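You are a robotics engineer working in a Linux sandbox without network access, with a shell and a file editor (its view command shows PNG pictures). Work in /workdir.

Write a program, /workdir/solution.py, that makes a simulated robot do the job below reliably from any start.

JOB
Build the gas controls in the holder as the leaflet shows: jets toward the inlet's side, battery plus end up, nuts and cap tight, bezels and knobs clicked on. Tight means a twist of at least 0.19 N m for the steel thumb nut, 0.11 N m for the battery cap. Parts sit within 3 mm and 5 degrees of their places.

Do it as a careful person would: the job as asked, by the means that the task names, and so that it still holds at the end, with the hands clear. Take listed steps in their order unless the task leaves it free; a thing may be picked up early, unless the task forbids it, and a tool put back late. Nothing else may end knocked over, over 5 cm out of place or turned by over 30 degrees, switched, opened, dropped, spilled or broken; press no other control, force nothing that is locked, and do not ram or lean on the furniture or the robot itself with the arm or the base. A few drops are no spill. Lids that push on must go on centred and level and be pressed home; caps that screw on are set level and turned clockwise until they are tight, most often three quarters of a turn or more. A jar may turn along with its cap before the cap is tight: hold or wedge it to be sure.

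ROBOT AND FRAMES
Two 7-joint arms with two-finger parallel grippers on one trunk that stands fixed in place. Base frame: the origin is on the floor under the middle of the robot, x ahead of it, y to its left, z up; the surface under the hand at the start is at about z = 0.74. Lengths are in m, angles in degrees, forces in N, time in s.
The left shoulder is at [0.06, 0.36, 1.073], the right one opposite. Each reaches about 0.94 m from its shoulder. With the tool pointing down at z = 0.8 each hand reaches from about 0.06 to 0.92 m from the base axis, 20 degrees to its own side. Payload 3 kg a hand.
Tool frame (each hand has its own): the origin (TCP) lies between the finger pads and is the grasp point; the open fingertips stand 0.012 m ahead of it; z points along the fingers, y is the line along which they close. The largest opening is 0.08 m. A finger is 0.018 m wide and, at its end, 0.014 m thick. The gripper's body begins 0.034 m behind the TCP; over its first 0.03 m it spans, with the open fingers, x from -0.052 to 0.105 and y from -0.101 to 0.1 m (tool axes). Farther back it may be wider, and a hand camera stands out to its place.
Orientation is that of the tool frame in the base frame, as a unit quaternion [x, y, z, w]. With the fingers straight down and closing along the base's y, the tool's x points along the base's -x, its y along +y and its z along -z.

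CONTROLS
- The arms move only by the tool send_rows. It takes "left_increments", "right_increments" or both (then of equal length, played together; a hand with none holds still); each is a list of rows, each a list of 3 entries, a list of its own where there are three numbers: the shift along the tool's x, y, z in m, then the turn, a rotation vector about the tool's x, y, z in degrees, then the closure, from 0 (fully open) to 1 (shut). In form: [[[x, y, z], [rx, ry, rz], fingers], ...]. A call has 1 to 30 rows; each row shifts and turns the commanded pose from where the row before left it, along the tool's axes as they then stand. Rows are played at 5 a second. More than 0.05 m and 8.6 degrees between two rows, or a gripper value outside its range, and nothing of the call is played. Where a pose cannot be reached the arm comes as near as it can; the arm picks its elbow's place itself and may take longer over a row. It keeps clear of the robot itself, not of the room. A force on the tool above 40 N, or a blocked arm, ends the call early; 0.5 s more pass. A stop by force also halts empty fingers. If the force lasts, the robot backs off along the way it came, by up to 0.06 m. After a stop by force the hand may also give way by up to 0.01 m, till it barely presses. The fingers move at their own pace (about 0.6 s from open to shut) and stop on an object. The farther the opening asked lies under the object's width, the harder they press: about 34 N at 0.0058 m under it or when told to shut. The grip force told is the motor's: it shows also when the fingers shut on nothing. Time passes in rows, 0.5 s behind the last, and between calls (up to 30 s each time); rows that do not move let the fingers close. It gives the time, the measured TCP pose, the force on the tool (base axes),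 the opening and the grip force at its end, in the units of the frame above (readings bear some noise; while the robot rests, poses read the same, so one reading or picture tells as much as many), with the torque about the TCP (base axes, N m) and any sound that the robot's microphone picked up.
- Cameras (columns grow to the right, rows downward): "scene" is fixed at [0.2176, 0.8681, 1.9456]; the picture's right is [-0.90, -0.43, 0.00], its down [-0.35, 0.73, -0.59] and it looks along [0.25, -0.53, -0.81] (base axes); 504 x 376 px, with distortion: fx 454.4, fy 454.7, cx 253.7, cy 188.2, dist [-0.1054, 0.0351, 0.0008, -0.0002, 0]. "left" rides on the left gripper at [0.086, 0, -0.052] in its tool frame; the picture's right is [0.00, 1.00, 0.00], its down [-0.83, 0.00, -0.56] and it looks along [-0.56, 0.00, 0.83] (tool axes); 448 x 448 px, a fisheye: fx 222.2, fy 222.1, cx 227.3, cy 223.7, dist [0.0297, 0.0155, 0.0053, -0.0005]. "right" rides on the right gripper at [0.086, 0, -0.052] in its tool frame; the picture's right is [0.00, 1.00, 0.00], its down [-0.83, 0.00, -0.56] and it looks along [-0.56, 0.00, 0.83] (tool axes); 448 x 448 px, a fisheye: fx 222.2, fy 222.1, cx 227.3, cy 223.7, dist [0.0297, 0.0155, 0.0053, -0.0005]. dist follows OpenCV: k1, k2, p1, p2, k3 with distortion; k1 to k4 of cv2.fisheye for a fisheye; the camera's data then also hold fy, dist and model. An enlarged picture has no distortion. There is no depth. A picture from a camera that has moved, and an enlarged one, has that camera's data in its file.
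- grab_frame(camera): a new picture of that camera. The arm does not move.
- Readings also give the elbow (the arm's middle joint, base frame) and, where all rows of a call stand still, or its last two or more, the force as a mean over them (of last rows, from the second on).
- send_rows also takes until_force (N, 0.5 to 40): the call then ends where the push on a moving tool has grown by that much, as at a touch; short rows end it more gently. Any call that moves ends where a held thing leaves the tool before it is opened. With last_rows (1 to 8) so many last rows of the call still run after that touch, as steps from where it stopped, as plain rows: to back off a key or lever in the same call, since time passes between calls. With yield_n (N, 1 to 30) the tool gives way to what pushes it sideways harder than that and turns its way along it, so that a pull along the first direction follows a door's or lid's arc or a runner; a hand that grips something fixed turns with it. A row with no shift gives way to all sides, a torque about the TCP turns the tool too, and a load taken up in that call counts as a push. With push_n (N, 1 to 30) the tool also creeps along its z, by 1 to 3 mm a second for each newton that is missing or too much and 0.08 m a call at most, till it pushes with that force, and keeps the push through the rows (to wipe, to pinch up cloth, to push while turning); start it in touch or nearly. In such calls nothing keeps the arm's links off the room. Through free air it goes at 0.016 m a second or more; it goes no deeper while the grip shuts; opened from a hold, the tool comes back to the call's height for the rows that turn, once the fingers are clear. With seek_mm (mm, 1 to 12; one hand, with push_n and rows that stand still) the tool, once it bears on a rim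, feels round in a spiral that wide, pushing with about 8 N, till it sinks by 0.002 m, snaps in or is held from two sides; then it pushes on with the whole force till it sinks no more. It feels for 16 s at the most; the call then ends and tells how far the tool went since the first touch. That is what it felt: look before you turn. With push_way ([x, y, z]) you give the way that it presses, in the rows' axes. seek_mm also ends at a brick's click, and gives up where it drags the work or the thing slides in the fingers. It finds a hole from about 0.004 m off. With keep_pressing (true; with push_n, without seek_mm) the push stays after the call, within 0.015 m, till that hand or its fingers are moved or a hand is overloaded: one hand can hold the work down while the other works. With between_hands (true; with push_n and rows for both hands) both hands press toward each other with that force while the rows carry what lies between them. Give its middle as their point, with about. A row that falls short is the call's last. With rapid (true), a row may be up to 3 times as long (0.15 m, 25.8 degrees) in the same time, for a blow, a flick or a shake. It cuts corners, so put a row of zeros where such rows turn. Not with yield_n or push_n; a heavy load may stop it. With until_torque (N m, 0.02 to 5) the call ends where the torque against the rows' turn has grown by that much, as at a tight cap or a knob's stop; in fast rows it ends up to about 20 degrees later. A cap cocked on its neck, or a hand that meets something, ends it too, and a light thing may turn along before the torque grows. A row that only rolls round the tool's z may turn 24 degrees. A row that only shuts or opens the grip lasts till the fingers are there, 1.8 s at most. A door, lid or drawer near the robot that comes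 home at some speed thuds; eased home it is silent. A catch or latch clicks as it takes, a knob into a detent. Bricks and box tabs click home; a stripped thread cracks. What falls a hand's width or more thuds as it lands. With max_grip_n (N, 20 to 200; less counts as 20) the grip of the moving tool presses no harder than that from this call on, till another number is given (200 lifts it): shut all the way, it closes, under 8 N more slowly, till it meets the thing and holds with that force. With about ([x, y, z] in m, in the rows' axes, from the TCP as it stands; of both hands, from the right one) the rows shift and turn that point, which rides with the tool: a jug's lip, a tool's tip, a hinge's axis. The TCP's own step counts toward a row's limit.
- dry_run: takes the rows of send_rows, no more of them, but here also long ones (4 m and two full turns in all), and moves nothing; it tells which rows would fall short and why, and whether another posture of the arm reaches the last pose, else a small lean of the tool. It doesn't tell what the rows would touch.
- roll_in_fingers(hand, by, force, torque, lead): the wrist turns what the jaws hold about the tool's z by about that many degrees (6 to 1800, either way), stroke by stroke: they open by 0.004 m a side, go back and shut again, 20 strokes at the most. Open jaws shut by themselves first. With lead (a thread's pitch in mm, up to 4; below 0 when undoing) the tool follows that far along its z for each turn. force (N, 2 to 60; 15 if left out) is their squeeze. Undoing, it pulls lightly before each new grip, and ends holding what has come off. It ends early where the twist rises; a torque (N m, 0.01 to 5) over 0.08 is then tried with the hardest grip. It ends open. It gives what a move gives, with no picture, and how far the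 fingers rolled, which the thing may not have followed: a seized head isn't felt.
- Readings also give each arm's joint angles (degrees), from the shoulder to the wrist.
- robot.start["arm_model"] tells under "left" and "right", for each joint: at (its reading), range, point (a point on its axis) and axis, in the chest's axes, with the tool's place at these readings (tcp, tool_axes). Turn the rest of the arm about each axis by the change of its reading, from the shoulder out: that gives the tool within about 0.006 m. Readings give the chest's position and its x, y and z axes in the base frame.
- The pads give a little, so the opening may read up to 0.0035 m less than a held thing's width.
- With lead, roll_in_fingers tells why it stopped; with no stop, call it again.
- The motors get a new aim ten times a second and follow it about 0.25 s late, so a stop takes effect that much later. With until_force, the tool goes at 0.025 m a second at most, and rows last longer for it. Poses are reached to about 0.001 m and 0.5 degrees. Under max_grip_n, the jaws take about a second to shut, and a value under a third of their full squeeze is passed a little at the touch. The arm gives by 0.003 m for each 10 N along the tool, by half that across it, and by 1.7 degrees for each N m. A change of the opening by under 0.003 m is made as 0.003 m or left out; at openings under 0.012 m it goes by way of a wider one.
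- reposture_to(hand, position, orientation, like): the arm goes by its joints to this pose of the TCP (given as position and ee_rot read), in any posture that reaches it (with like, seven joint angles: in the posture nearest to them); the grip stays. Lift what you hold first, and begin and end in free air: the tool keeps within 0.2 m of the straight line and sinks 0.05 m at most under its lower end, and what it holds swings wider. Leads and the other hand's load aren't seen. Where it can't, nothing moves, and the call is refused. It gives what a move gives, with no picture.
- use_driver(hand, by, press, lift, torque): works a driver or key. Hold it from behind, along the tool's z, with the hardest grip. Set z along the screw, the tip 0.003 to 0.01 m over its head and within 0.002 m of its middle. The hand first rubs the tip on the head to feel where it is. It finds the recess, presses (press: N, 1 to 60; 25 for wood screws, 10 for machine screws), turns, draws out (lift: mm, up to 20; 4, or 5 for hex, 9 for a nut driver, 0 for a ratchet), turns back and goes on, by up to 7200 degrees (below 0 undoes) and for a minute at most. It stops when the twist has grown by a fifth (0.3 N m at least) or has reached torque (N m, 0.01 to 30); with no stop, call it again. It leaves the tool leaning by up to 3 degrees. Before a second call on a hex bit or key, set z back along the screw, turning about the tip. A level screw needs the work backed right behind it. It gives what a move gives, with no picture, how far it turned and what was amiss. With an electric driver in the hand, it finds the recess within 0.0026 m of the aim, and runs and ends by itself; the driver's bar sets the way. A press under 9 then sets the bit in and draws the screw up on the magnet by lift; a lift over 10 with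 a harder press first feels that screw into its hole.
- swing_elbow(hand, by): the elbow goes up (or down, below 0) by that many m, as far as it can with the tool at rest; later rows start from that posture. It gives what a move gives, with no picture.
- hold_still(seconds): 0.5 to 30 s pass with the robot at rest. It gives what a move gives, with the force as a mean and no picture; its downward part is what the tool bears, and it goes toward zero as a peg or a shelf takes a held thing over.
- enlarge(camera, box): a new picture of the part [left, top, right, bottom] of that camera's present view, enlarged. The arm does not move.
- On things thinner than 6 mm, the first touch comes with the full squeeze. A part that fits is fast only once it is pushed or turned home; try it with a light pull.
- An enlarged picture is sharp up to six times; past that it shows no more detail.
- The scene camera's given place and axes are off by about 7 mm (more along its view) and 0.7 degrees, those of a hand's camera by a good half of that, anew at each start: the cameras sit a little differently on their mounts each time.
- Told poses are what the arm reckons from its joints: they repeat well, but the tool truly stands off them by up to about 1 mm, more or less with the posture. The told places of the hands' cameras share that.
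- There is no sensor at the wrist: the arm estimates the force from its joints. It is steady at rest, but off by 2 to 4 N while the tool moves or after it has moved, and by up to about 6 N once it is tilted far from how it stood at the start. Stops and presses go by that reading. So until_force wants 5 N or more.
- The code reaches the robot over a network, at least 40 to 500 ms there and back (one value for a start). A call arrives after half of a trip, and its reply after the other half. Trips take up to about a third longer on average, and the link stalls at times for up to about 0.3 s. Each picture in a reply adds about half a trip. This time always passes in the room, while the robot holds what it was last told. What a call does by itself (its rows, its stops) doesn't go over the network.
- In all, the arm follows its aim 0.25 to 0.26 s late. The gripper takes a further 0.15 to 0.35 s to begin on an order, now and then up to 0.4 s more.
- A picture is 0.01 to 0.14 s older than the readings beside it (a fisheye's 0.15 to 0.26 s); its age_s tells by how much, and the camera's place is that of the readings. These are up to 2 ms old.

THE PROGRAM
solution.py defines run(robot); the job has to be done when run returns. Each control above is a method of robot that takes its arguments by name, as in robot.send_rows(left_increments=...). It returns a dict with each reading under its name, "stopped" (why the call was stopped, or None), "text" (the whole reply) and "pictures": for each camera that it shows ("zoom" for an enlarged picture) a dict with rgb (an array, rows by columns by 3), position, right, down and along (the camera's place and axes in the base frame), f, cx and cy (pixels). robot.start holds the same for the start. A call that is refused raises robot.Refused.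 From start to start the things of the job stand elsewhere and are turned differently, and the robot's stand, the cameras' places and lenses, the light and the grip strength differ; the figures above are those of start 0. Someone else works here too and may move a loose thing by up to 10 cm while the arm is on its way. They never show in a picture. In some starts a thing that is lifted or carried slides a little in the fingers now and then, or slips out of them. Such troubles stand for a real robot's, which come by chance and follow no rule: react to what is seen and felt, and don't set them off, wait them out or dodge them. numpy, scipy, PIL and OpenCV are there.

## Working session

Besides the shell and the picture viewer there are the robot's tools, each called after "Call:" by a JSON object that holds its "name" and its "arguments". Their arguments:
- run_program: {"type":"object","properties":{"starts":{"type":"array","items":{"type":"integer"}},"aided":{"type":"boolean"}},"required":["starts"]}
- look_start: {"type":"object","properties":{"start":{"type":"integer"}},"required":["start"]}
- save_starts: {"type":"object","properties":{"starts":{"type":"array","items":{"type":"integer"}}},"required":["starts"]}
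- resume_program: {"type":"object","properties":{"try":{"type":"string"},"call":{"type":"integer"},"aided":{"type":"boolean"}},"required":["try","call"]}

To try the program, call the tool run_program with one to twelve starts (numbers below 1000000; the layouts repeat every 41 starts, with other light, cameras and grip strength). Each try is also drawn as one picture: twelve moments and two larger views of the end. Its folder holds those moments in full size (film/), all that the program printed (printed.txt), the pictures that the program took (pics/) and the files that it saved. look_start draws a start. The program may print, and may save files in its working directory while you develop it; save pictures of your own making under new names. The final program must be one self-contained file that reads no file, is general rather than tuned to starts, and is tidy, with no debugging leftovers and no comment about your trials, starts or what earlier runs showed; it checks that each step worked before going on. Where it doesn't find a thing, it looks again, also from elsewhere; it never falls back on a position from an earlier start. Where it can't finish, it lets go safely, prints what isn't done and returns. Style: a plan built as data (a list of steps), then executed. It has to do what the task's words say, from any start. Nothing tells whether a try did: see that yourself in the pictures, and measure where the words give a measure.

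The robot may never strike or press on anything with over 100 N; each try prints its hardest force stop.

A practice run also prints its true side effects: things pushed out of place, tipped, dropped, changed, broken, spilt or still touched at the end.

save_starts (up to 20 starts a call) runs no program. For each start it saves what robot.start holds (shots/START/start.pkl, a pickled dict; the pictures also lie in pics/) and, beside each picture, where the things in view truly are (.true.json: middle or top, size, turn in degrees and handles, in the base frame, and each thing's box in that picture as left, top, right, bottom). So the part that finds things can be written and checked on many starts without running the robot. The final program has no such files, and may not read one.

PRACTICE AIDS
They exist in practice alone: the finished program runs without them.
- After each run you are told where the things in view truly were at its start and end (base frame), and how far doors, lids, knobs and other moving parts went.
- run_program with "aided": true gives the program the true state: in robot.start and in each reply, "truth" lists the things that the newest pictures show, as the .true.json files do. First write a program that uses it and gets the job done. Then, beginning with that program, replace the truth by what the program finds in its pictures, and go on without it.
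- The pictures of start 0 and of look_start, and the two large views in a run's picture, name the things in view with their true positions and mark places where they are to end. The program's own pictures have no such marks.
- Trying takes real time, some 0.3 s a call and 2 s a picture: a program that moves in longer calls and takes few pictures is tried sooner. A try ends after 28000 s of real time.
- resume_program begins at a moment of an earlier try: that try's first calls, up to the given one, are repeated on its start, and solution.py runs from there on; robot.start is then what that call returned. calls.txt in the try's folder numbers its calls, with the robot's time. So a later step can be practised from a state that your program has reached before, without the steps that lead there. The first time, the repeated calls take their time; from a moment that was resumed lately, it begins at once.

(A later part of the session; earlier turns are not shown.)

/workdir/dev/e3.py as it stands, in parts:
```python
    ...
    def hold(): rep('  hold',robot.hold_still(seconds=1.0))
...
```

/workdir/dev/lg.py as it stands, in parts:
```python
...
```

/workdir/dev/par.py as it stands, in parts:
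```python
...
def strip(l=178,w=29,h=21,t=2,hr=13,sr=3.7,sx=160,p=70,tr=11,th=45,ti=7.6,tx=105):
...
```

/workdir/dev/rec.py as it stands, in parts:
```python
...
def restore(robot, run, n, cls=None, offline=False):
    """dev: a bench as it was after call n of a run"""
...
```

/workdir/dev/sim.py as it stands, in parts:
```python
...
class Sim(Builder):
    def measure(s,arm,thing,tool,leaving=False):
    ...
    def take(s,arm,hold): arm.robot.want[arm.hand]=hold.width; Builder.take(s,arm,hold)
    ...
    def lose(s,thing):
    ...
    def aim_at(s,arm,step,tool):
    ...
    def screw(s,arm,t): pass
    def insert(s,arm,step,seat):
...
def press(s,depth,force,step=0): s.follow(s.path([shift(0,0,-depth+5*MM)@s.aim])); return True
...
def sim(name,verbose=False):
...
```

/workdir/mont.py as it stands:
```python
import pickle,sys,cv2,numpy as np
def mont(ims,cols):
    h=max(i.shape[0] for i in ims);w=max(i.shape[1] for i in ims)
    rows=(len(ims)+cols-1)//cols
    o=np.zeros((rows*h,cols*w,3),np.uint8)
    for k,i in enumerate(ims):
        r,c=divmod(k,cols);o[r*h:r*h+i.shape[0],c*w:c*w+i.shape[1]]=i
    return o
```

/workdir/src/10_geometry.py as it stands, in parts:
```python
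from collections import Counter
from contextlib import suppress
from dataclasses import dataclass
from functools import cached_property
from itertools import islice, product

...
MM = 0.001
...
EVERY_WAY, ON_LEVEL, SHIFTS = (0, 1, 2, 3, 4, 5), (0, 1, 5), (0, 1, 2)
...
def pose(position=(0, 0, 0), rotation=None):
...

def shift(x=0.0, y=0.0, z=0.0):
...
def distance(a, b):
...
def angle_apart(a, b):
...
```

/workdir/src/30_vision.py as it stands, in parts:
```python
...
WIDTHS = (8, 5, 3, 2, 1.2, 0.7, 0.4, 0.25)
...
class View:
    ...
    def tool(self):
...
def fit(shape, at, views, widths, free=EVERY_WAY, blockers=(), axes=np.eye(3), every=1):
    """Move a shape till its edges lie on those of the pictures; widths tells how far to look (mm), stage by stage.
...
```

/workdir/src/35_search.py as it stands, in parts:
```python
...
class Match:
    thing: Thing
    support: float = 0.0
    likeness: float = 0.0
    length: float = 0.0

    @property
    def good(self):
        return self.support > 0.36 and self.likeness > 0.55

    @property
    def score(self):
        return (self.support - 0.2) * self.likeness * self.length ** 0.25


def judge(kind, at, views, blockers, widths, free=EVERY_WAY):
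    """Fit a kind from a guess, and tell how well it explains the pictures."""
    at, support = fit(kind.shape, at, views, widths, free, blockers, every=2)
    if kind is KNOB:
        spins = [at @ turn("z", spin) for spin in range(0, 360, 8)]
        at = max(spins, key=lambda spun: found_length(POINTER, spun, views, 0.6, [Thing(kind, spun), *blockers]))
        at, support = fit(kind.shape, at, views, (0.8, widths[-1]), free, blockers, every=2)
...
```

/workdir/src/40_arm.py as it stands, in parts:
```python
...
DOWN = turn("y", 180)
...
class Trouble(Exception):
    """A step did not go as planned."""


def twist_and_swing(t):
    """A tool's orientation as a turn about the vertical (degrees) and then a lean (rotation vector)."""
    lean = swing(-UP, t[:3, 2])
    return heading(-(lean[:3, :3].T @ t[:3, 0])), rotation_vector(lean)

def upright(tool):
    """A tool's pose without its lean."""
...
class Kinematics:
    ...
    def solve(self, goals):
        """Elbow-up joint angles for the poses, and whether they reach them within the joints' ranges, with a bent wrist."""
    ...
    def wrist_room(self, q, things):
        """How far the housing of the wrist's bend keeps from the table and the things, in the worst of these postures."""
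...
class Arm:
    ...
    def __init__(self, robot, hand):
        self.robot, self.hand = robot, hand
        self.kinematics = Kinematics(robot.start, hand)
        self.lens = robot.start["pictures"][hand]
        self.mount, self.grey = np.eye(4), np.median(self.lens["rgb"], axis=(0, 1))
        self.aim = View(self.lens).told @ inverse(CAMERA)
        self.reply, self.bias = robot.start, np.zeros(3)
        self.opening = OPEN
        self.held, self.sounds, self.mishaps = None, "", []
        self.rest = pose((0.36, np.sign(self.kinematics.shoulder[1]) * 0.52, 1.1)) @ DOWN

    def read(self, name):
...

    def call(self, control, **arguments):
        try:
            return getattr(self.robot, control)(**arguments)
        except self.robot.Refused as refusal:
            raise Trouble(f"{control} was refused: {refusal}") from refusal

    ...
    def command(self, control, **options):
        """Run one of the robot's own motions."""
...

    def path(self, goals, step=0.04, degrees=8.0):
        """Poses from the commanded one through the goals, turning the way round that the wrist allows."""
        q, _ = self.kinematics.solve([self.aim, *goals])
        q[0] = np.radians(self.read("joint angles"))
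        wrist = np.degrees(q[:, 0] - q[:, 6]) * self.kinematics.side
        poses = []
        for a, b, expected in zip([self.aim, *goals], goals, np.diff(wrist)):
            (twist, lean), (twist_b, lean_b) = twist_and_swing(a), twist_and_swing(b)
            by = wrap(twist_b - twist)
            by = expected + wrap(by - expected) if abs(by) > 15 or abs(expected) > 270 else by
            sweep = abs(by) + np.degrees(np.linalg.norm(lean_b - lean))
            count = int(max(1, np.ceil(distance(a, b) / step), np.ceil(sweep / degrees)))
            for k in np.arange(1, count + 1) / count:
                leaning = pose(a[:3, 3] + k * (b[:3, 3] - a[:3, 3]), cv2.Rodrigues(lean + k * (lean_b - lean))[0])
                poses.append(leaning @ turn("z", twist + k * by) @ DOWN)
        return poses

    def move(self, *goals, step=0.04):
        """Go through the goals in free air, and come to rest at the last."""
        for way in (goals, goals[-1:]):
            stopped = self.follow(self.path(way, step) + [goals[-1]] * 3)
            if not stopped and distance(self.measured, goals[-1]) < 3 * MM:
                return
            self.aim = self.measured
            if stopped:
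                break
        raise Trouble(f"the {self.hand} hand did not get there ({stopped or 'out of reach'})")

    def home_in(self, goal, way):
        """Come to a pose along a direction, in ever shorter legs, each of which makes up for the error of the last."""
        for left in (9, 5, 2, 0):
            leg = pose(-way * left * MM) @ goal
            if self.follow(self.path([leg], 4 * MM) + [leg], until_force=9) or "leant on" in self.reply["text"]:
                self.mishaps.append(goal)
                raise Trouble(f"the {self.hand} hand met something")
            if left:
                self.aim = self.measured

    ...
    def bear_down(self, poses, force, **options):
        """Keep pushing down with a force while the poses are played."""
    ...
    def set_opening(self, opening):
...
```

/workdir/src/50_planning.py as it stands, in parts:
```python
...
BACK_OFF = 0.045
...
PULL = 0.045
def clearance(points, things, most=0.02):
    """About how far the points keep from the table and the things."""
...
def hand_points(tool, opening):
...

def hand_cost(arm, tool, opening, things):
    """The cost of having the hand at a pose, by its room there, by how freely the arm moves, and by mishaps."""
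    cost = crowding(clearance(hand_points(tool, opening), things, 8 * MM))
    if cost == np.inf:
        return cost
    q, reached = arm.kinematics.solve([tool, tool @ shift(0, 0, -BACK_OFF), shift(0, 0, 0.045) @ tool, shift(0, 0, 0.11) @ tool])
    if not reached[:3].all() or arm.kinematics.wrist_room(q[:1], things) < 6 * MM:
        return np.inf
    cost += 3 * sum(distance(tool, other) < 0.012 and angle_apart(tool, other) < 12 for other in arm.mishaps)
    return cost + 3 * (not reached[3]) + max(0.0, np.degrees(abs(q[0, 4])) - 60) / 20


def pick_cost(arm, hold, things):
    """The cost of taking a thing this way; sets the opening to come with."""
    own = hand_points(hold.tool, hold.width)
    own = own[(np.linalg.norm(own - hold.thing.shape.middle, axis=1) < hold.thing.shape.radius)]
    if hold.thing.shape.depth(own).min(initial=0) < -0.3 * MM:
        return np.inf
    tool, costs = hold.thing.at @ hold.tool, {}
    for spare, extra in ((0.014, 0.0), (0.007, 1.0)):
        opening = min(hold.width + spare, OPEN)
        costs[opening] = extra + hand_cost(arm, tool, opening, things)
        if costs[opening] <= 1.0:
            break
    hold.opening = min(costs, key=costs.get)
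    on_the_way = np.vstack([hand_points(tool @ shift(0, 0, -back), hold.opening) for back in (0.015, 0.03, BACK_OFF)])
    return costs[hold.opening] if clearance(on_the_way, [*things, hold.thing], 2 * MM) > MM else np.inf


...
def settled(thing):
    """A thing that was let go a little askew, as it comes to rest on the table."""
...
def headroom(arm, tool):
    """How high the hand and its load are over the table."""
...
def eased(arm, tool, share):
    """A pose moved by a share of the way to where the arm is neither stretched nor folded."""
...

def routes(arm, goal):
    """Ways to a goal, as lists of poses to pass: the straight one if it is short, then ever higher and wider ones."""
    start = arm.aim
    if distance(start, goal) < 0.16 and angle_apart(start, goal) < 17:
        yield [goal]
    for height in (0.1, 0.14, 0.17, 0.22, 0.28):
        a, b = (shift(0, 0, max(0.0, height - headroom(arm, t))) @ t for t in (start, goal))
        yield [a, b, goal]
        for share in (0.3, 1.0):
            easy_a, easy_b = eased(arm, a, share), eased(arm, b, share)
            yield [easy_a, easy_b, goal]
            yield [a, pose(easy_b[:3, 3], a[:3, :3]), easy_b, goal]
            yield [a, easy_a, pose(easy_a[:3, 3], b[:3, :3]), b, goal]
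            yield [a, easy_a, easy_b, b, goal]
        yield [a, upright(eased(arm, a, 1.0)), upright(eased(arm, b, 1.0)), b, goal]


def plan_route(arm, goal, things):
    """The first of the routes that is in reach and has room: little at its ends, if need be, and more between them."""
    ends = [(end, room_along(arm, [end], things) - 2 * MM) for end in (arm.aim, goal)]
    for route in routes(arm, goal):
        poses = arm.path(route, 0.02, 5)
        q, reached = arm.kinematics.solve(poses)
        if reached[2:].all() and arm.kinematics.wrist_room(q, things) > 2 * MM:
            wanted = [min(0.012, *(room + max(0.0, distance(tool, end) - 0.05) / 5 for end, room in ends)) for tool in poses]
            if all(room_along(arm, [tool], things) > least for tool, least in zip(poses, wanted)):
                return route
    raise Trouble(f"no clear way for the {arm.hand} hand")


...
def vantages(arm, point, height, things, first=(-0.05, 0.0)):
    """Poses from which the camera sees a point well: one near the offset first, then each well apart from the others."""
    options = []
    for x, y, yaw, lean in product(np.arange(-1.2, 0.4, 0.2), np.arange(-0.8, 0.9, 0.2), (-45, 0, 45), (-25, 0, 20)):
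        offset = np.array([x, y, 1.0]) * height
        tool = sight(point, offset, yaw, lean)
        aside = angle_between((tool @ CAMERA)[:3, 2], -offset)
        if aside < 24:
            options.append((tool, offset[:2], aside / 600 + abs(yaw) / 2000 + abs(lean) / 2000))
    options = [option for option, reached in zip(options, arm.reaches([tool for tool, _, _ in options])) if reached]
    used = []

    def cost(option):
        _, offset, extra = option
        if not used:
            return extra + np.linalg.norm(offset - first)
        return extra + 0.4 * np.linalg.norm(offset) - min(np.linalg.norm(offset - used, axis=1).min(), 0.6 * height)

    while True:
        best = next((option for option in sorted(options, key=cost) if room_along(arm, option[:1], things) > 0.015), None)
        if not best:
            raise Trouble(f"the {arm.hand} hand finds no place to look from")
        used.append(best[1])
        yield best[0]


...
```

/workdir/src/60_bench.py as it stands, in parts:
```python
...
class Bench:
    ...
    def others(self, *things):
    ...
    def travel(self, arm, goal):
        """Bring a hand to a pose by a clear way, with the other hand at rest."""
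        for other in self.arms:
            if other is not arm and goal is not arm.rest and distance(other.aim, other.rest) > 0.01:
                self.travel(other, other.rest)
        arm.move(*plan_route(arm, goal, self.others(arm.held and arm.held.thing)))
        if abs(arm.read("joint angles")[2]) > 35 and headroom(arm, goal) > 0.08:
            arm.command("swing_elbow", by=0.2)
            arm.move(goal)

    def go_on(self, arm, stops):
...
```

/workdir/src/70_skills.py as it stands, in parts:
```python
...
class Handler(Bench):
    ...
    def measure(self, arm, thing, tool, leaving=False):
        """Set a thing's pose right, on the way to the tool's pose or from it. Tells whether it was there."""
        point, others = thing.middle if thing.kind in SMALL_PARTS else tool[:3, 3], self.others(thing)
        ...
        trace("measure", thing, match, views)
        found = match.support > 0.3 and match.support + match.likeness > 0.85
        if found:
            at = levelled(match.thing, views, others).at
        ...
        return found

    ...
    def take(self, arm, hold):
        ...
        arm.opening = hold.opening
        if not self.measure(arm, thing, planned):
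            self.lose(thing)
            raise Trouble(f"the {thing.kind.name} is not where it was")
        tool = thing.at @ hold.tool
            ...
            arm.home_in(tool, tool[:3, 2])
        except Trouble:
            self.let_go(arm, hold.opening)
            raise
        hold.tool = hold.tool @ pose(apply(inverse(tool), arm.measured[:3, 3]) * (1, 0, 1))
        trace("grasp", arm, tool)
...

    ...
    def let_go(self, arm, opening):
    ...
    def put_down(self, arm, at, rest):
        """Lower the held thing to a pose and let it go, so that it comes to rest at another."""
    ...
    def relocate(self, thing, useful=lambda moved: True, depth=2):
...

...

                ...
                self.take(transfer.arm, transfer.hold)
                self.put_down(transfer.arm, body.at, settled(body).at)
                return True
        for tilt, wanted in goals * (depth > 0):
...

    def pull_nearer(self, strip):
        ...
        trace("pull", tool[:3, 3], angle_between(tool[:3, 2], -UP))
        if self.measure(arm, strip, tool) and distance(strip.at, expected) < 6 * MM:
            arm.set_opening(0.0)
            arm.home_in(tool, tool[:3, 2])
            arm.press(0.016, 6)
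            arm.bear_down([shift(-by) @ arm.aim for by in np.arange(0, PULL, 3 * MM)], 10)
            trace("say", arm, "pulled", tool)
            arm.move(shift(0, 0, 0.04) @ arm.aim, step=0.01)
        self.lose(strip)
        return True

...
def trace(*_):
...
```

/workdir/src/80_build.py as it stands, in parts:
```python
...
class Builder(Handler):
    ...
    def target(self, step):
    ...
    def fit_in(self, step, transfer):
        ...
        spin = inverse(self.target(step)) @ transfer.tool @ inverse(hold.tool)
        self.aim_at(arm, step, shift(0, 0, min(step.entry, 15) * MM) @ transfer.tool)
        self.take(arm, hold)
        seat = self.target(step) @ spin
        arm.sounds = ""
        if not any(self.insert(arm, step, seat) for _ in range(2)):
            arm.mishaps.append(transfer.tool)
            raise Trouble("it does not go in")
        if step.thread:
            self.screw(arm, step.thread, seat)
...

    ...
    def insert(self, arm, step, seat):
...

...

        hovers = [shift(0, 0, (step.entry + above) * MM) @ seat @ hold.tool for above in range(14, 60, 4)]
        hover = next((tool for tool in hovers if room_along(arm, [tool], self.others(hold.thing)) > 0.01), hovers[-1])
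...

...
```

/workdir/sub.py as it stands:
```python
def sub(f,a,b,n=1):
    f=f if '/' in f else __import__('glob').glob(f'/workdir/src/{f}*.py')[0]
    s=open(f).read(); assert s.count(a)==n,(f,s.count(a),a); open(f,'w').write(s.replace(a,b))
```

```bash
cd /workdir && head -20 src/10_geometry.py && ./py - <<'E'
from sub import sub
sub('10','from contextlib import suppress','from contextlib import contextmanager, suppress')
sub('40','''    """A step did not go as planned."""

''','''    """A step did not go as planned."""


class Blocked(Trouble):
    """A hand could not get where it was to go."""

''')
sub('40','pose((0.36, np.sign(self.kinematics.shoulder[1]) * 0.52, 1.1)) @ DOWN','pose((0.56, np.sign(self.kinematics.shoulder[1]) * 0.76, 1.08)) @ DOWN')
sub('40','''    def call(self, control, **arguments):''','''    @property
    def twist(self):
        """How far the upper arm is turned about itself from its usual posture, in degrees."""
        return abs(self.read("joint angles")[2])

    @contextmanager
    def working_at(self, tool):
        """Count it against a pose if the hand is blocked meanwhile, so that later plans shun it."""
        try:
            yield
        except Blocked:
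            self.mishaps.append(tool)
            raise

    def call(self, control, **arguments):''')
sub('40','''    def path(self, goals,''','''    def reposture(self, goal):
        """Go to a pose by the joints, so as to stand there in the usual posture."""
        self.command("reposture_to", position=goal[:3, 3].tolist(), orientation=Rotation.from_matrix(goal[:3, :3]).as_quat().tolist(),
                     like=np.degrees(self.kinematics.solve([goal])[0][0]).tolist())

    def path(self, goals,''')
sub('40','''            if stopped:
                break
        raise Trouble(f"the {self.hand} hand did not get there ({stopped or 'out of reach'})")''','''            if stopped:
                break
        if stopped and "left the tool" in stopped:
            raise Trouble(f"it slipped out of the {self.hand} hand")
        raise Blocked(f"the {self.hand} hand did not get there ({stopped or 'out of reach'})")''')
sub('40','''                self.mishaps.append(goal)
                raise Trouble(f"the {self.hand} hand met something")''','''                raise Blocked(f"the {self.hand} hand met something")''')

sub('50','''def hand_cost(arm, tool, opening, things):''','''def way_is_clear(tool, opening, things, rises=()):
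    """Whether the hand can back off from a pose along its own axis, and go up from it by the rises."""
    poses = [tool @ shift(0, 0, -back) for back in (0.015, 0.03, BACK_OFF)] + [shift(0, 0, rise) @ tool for rise in rises]
    return clearance(np.vstack([hand_points(t, opening) for t in poses]), things, 2 * MM) > MM


def hand_cost(arm, tool, opening, things):''')
sub('50','''    if not reached[:3].all() or arm.kinematics.wrist_room(q[:1], things) < 6 * MM:
        return np.inf
    cost += 3 * sum(distance(tool, other) < 0.012 and angle_apart(tool, other) < 12 for other in arm.mishaps)
    return cost + 3 * (not reached[3]) + max(0.0, np.degrees(abs(q[0, 4])) - 60) / 20''','''    mishaps = sum(distance(tool, other) < 0.012 and angle_apart(tool, other) < 12 for other in arm.mishaps)
    if (mishaps > 3 or not reached[:3].all() or arm.kinematics.wrist_room(q[:2], things) < 6 * MM
            or not way_is_clear(tool, opening, things, (0.02, 0.04))):
        return np.inf
    return cost + 3 * mishaps ** 2 + 3 * (not reached[3]) + max(0.0, np.degrees(abs(q[0, 4])) - 60) / 20''')
sub('50','''    on_the_way = np.vstack([hand_points(tool @ shift(0, 0, -back), hold.opening) for back in (0.015, 0.03, BACK_OFF)])
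    return costs[hold.opening] if clearance(on_the_way, [*things, hold.thing], 2 * MM) > MM else np.inf''','''    return costs[hold.opening] if way_is_clear(tool, hold.opening, [hold.thing]) else np.inf''')
sub('50','''def routes(arm, goal):
    """Ways to a goal, as lists of poses to pass: the straight one if it is short, then ever higher and wider ones."""
    start = arm.aim
''','''def routes(arm, start, goal):
    """Ways to a goal, as lists of poses to pass: the straight one if it is short, then ever higher and wider ones."""
''')
sub('50','''    for route in routes(arm, goal):
        poses = arm.path(route, 0.02, 5)''','''    asides = [shift(x, y, 0.015) @ arm.aim for x, y in ((-0.03, 0), (0.03, 0), (0, 0.03), (0, -0.03))]
    for route in chain(routes(arm, arm.aim, goal), ([aside, *rest] for aside in asides for rest in routes(arm, aside, goal))):
        poses = arm.path(route, 0.02, 5)''')
sub('50','raise Trouble(f"no clear way','raise Blocked(f"no clear way')
sub('50','raise Trouble(f"the {arm.hand} hand finds no place','raise Blocked(f"the {arm.hand} hand finds no place')
sub('10','from itertools import islice, product','from itertools import chain, islice, product')

sub('60','''        arm.move(*plan_route(arm, goal, self.others(arm.held and arm.held.thing)))
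        if abs(arm.read("joint angles")[2]) > 35 and headroom(arm, goal) > 0.08:
            arm.command("swing_elbow", by=0.2)
            arm.move(goal)
''','''        if arm.twist > 85 and not arm.held:
            with suppress(Trouble):
                high = upright(eased(arm, arm.aim, 1.0))
                arm.move(*plan_route(arm, shift(0, 0, (arm.rest - high)[2, 3]) @ high, self.things))
                arm.reposture(arm.rest)
        arm.move(*plan_route(arm, goal, self.others(arm.held and arm.held.thing)))
        if 35 < arm.twist <= 85 and headroom(arm, goal) > 0.08:
            arm.command("swing_elbow", by=0.2)
            arm.move(goal)
''')

sub('70','''        found = match.support > 0.3 and match.support + match.likeness > 0.85
''','''        still_there = fit(thing.shape, match.thing.at, views[-1:], WIDTHS[-1:], SHIFTS, others)[1] > 0.14
        found = still_there and match.support > 0.3 and match.support + match.likeness > 0.85
''')
sub('70','''        if not self.measure(arm, thing, planned):
            self.lose(thing)
''','''        with arm.working_at(planned):
            found = self.measure(arm, thing, planned)
        if not found:
            self.lose(thing)
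''')
sub('70','''        except Trouble:
            self.let_go(arm, hold.opening)
            raise
''','''        except Blocked:
            arm.mishaps.append(tool)
            self.let_go(arm, hold.opening)
            raise
''')
sub('70','''                self.put_down(transfer.arm, body.at, settled(body).at)
''','''                with transfer.arm.working_at(transfer.tool):
                    self.put_down(transfer.arm, body.at, settled(body).at)
''')
sub('70','''        if self.measure(arm, strip, tool) and distance(strip.at, expected) < 6 * MM:
            arm.set_opening(0.0)
            arm.home_in(tool, tool[:3, 2])
            arm.press(0.016, 6)
            arm.bear_down([shift(-by) @ arm.aim for by in np.arange(0, PULL, 3 * MM)], 10)
            trace("say", arm, "pulled", tool)
            arm.move(shift(0, 0, 0.04) @ arm.aim, step=0.01)
''','''        with arm.working_at(tool):
            if self.measure(arm, strip, tool) and distance(strip.at, expected) < 6 * MM:
                arm.set_opening(0.0)
                arm.home_in(tool, tool[:3, 2])
                arm.press(0.016, 6)
                arm.bear_down([shift(-by) @ arm.aim for by in np.arange(0, PULL, 3 * MM)], 10)
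                trace("say", arm, "pulled", tool)
                arm.move(shift(0, 0, 0.04) @ arm.aim, step=0.01)
''')
sub('80','''        self.aim_at(arm, step, shift(0, 0, min(step.entry, 15) * MM) @ transfer.tool)
        self.take(arm, hold)
        seat = self.target(step) @ spin
        arm.sounds = ""
        if not any(self.insert(arm, step, seat) for _ in range(2)):
            arm.mishaps.append(transfer.tool)
            raise Trouble("it does not go in")
''','''        with arm.working_at(transfer.tool):
            self.aim_at(arm, step, shift(0, 0, min(step.entry, 15) * MM) @ transfer.tool)
        self.take(arm, hold)
        seat = self.target(step) @ spin
        arm.sounds = ""
        with arm.working_at(transfer.tool):
            if not any(self.insert(arm, step, seat) for _ in range(2)):
                raise Blocked("it does not go in")
''')
sub('80','for above in range(14, 60, 4)]','for above in range(26, 60, 4)]')
E
grep -n "routes(" dev/*.py | head; cat dev/sim.py
```

```text
from collections import Counter
from contextlib import suppress
from dataclasses import dataclass
from functools import cached_property
from itertools import islice, product

import cv2
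import numpy as np
from numpy.lib.stride_tricks import sliding_window_view
from scipy import ndimage
from scipy.spatial import ConvexHull
from scipy.spatial.distance import cdist
from scipy.spatial.transform import Rotation

MM = 0.001
UP = np.array([0.0, 0.0, 1.0])
TABLE = 0.74
HANDS = ("left", "right")
EVERY_WAY, ON_LEVEL, SHIFTS = (0, 1, 2, 3, 4, 5), (0, 1, 5), (0, 1, 2)

"""offline planning test: ./py dev/sim.py lay:1 rnd:5 ..."""
from dev.fake import *
import dv, time, io, contextlib
G=vars(dv)
class Fk(Fake):
    def send_rows(s,**k):
        r=Fake.send_rows(s,**k); r['heard']='snap'
        for a in s.b.arms:
            if s.want[a.hand] and a.opening==0: r[a.hand+'_finger_gap']=s.want[a.hand]-0.001
        return r
class Sim(Builder):
    def measure(s,arm,thing,tool,leaving=False):
        point=thing.middle if thing.kind in SMALL_PARTS else tool[:3,3]; st=viewpoints(arm,tool,point,s.things)
        for x in (st[::-1] if leaving else st): s.travel(arm,x)
        return True
    def take(s,arm,hold): arm.robot.want[arm.hand]=hold.width; Builder.take(s,arm,hold)
    def look_at_load(s,arm): pass
    def lose(s,thing):
        if thing.kind is not STRIP or s.pulls>3: raise SystemError('lose')
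        s.pulls+=1; thing.at=shift(-0.03)@about(thing.middle,turn('z',-5*np.sign(-thing.at[1,0])))@thing.at; LOG.append('R pulled')
    pulls=0
    def aim_at(s,arm,step,tool):
        for mark in step.marks:
            point=apply(s.target(step),np.array(mark)*MM)
            for x in (islice(vantages(arm,point,0.19,s.things),2) if mark[0] else viewpoints(arm,tool,point,s.things)): s.travel(arm,x)
    def screw(s,arm,t): pass
    def insert(s,arm,step,seat):
        ok=Builder.insert(s,arm,step,seat); arm.move(shift(0,0,step.let_go*MM)@seat@arm.held.tool); return ok
def press(s,depth,force,step=0): s.follow(s.path([shift(0,0,-depth+5*MM)@s.aim])); return True
Arm.press=press
LOG=[]
def tr(tag,*a):
    if tag in('fit','relocate'):
        t=a[-1]; g=t.hold.thing.at@t.hold.tool; b=t.hold.carried(t.tool)
        LOG.append(f'{"  " if tag=="fit" else "R "}{a[0].name if tag=="fit" else t.hold.thing.kind.name} {t.arm.hand[0]} c{t.cost:.1f} from {t.hold.thing.middle.round(3)} t{t.hold.thing.tilt:.0f} z{t.hold.tool[2,3]*1000:.0f} sl{t.hold.slant:.0f} lean {angle_between(g[:3,2],-UP):.0f} -> {b.middle.round(2)} t{b.tilt:.0f} lean {angle_between(t.tool[:3,2],-UP):.0f} [{time.time()-T0[0]:.0f}s]')
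G['trace']=tr; T0=[0]
def lay(s): return [Thing(KINDS[k],at,l) for k,at,l in pickle.load(open(f'/workdir/dev/lay{s}.pkl','rb'))[0]]
REAL=[1,5,6,10,16,18,24,26,27,28]
NM={'gas valve':VALVE,'white spacer':SPACER,'teal battery':BATTERY,'black bezel':BEZEL,'small silver knob':KNOB,'steel thumb nut':NUT}
def rnd(seed):
    rng=np.random.default_rng(seed); s=REAL[seed%10]; T=[t for t in lay(s) if t.kind not in SMALL_PARTS]
    pool={k:[] for k in SMALL_PARTS}
    for i in range(30):
        for t in truth(i):
            if t['name'] in NM: pool[NM[t['name']]].append((t['centre'],t['tilt']))
    pool[CAP]=[(c,{90:180}.get(t,t)) for c,t in pool[KNOB]]
    for k in SMALL_PARTS:
        for _ in range(k.count):
            while True:
                c,tilt=pool[k][rng.integers(len(pool[k]))]
                if tilt not in (0,90,180) and not (k is VALVE and tilt==41) and not (k is BEZEL and tilt<22): tilt=0
                rest=turn('y',tilt) if k is not VALVE else {0:np.eye(4),41:turn('x',-41),90:[turn('y',90),turn('y',-90),turn('x',90)][rng.integers(3)]}[tilt]
                at=turn('z',rng.uniform(0,360))@rest@turn('z',0 if k is VALVE else rng.uniform(0,360))
                at=pose(np.array(c)+rng.normal(0,0.005,3)-apply(at,k.shape.middle))@at; ok=False
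                for lev in (0,12,14):
                    th=Thing(k,shift(0,0,TABLE+lev*MM-apply(at,k.shape.corners)[:,2].min())@at)
                    if clearance(th.skin+0.0005*UP,T)>0 and clearance(th.skin+0.001*UP,[t for t in T if t.loose])>0.0009 and (lev==0 or clearance((th.middle*(1,1,0)+UP*(TABLE+lev*MM-0.004))[None],[t for t in T if not t.loose])<-0.003): ok=True; break
                if ok and all(np.linalg.norm((th.middle-o.middle)[:2])>0.042 for o in T if o.kind in SMALL_PARTS): T.append(th); break
    return s,T
def sim(name,verbose=False):
    m,n=name.split(':'); n=int(n); s,T=(n,lay(n)) if m=='lay' else rnd(n)
    r=Fk(s); r.want={h:0 for h in HANDS}; b=r.b=Sim(r); b.things=T; b.holder=T[0]; LOG.clear(); T0[0]=time.time(); res='ok'
    for a in b.arms: b.travel(a,a.rest)
    out=io.StringIO()
    for step in PLAN:
        if not b.spares(step.kind): 
            b.things.append(Thing(step.kind,b.target(step),False)); b.built[step.name]=b.things[-1]; continue
        try:
            with contextlib.redirect_stdout(out): ok=b.carry_out(step)
        except SystemError as e: ok=False
        if not ok:
            res='FAIL '+step.name+' '+str([(t.middle.round(3),round(t.tilt)) for t in b.spares(step.kind)]); pickle.dump(([(t.kind.name,t.at,t.loose) for t in b.things],{k:b.things.index(v) for k,v in b.built.items()},s),open(f'/tmp/fail_{m}{n}.pkl','wb')); break
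    print(name,res,'reloc',sum(l[0]=='R' for l in LOG),'rows',r.rows,'%.0fs'%(time.time()-T0[0]),dict(Counter(out.getvalue().splitlines())) or '',flush=True)
    open(f'/tmp/sim_{m}{n}.txt','w').write('\n'.join(LOG)+'\n')
if __name__=='__main__':
    G['TRIES']=8
    for a in sys.argv[1:]: sim(a)
```

```bash
cd /workdir && ./py - <<'E'
from sub import sub
sub('50','distance(tool, other) < 0.012 and','distance(tool, other) < 0.015 and')
s=open('dev/sim.py').read().replace('def screw(s,arm,t): pass','def screw(s,arm,t,seat): pass'); open('dev/sim.py','w').write(s)
from dv import *
rec,b=restore(None,'028_start16',882,Builder,True)
arm=b.arms[1]; print([r[:3,3].round(3) for r in plan_route(arm,arm.rest,b.things)])
E
(timeout 560 ./py dev/sim.py lay:1 lay:5 lay:6 lay:10 lay:16 rnd:0 rnd:1 rnd:2 > /tmp/s1.txt 2>&1 &  timeout 560 ./py dev/sim.py lay:18 lay:24 lay:26 lay:27 lay:28 rnd:3 rnd:4 rnd:5 > /tmp/s2.txt 2>&1; wait); cat /tmp/s1.txt /tmp/s2.txt | cut -c1-250
```

```text
[array([ 0.44 , -0.06 ,  0.805]), array([ 0.44 , -0.06 ,  0.856]), array([ 0.56, -0.76,  1.08]), array([ 0.56, -0.76,  1.08])]
lay:1 ok reloc 6 rows 3374 87s 
lay:5 ok reloc 9 rows 3881 67s 
lay:6 ok reloc 9 rows 3650 87s 
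lay:10 ok reloc 8 rows 3641 128s 
lay:16 ok reloc 7 rows 3497 64s 
rnd:0 ok reloc 6 rows 3466 38s 
rnd:1 ok reloc 2 rows 2889 38s 
rnd:2 ok reloc 0 rows 2684 34s 
lay:18 ok reloc 6 rows 3362 92s 
lay:24 ok reloc 9 rows 3643 106s 
lay:26 ok reloc 4 rows 3113 84s 
lay:27 ok reloc 7 rows 3593 95s 
lay:28 ok reloc 6 rows 3425 59s 
rnd:3 ok reloc 6 rows 3218 54s 
rnd:4 ok reloc 2 rows 2998 34s 
```

```bash
cd /workdir && ls && cat mkgo build && wc -l src/*.py && cat dev/go.py
```

```text
__pycache__
build
dev
dv.py
mkgo
mm.py
mont.py
ms.py
om.py
pics
py
runs
shots
solution.py
src
start0
stats.py
sub.py
truth.py
v
#!/bin/bash
# mkgo [RESUME tuple] [UPTO] [MORE]
cd /workdir; echo -e "\nRESUME = ${1:-None}; UPTO = ${2:-99}; MORE = ${3:-0}" > dev/_cfg.py; ./build dev/rec.py dev/trace.py dev/_cfg.py dev/go.py
#!/bin/bash
cd /workdir; cat src/*.py "$@" > solution.py; python3 -m py_compile solution.py && wc -l solution.py
   220 src/10_geometry.py
   207 src/20_models.py
   183 src/30_vision.py
   238 src/35_search.py
   248 src/40_arm.py
   381 src/50_planning.py
   163 src/60_bench.py
   188 src/70_skills.py
   277 src/80_build.py
  2105 total


def run(robot):
    if RESUME: robot, b = restore(robot, *RESUME, Builder)
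    else: robot = Rec(robot); b = Builder(robot)
    DEV['rec'] = robot; DEV['more'] = MORE; DEV['troubles'] = []
    if RESUME and os.path.exists('/workdir/dev/fix.py'): exec(open('/workdir/dev/fix.py').read(), globals(), locals())
    out = sys.stdout; sys.stdout = open('full.txt', 'w', buffering=1)
    def guarded(f):
        def g(*a):
            try: return f(*a)
            except Trouble as t:
                DEV['troubles'].append(f'{robot.n} {a[0].name if a else ""}: {str(t)[:90]}'); print(robot.n, 'TROUBLE', [f.name for f in traceback.extract_tb(t.__traceback__)][1:])
                if len(DEV['troubles']) - DEV['base'] >= 4: raise SystemError('too many troubles')
                raise
        return g
    b.advance = guarded(b.advance); b.empty_hands = guarded(b.empty_hands); DEV['base'] = 0
    try:
        if not RESUME:
            assert b.survey(); print('missing', [k.name for k in b.missing(list(LARGE_THINGS) + list(SMALL_PARTS))])
            for t in b.things: print(t.kind.name, t.middle.round(4), 'tilt %.0f yaw %.0f' % (t.tilt, heading(t.at[:3, 0])))
        trace('mark', b)
        for step in PLAN[:UPTO]:
            if step.name not in b.built:
                DEV['base'] = len(DEV['troubles'])
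                if not b.carry_out(step): print('FAILED', step.name, file=out); break
                trace('mark', b)
        b.withdraw()
    except Exception: traceback.print_exc(file=sys.stdout); traceback.print_exc(limit=-1, file=out)
    sys.stdout = out
    print('built', len(b.built), 'real %.0f' % (time.time() - robot.t0), '; '.join(DEV['troubles'])); robot.save()
```

```bash
cd /workdir && ./mkgo
```

```text
2239 solution.py
```

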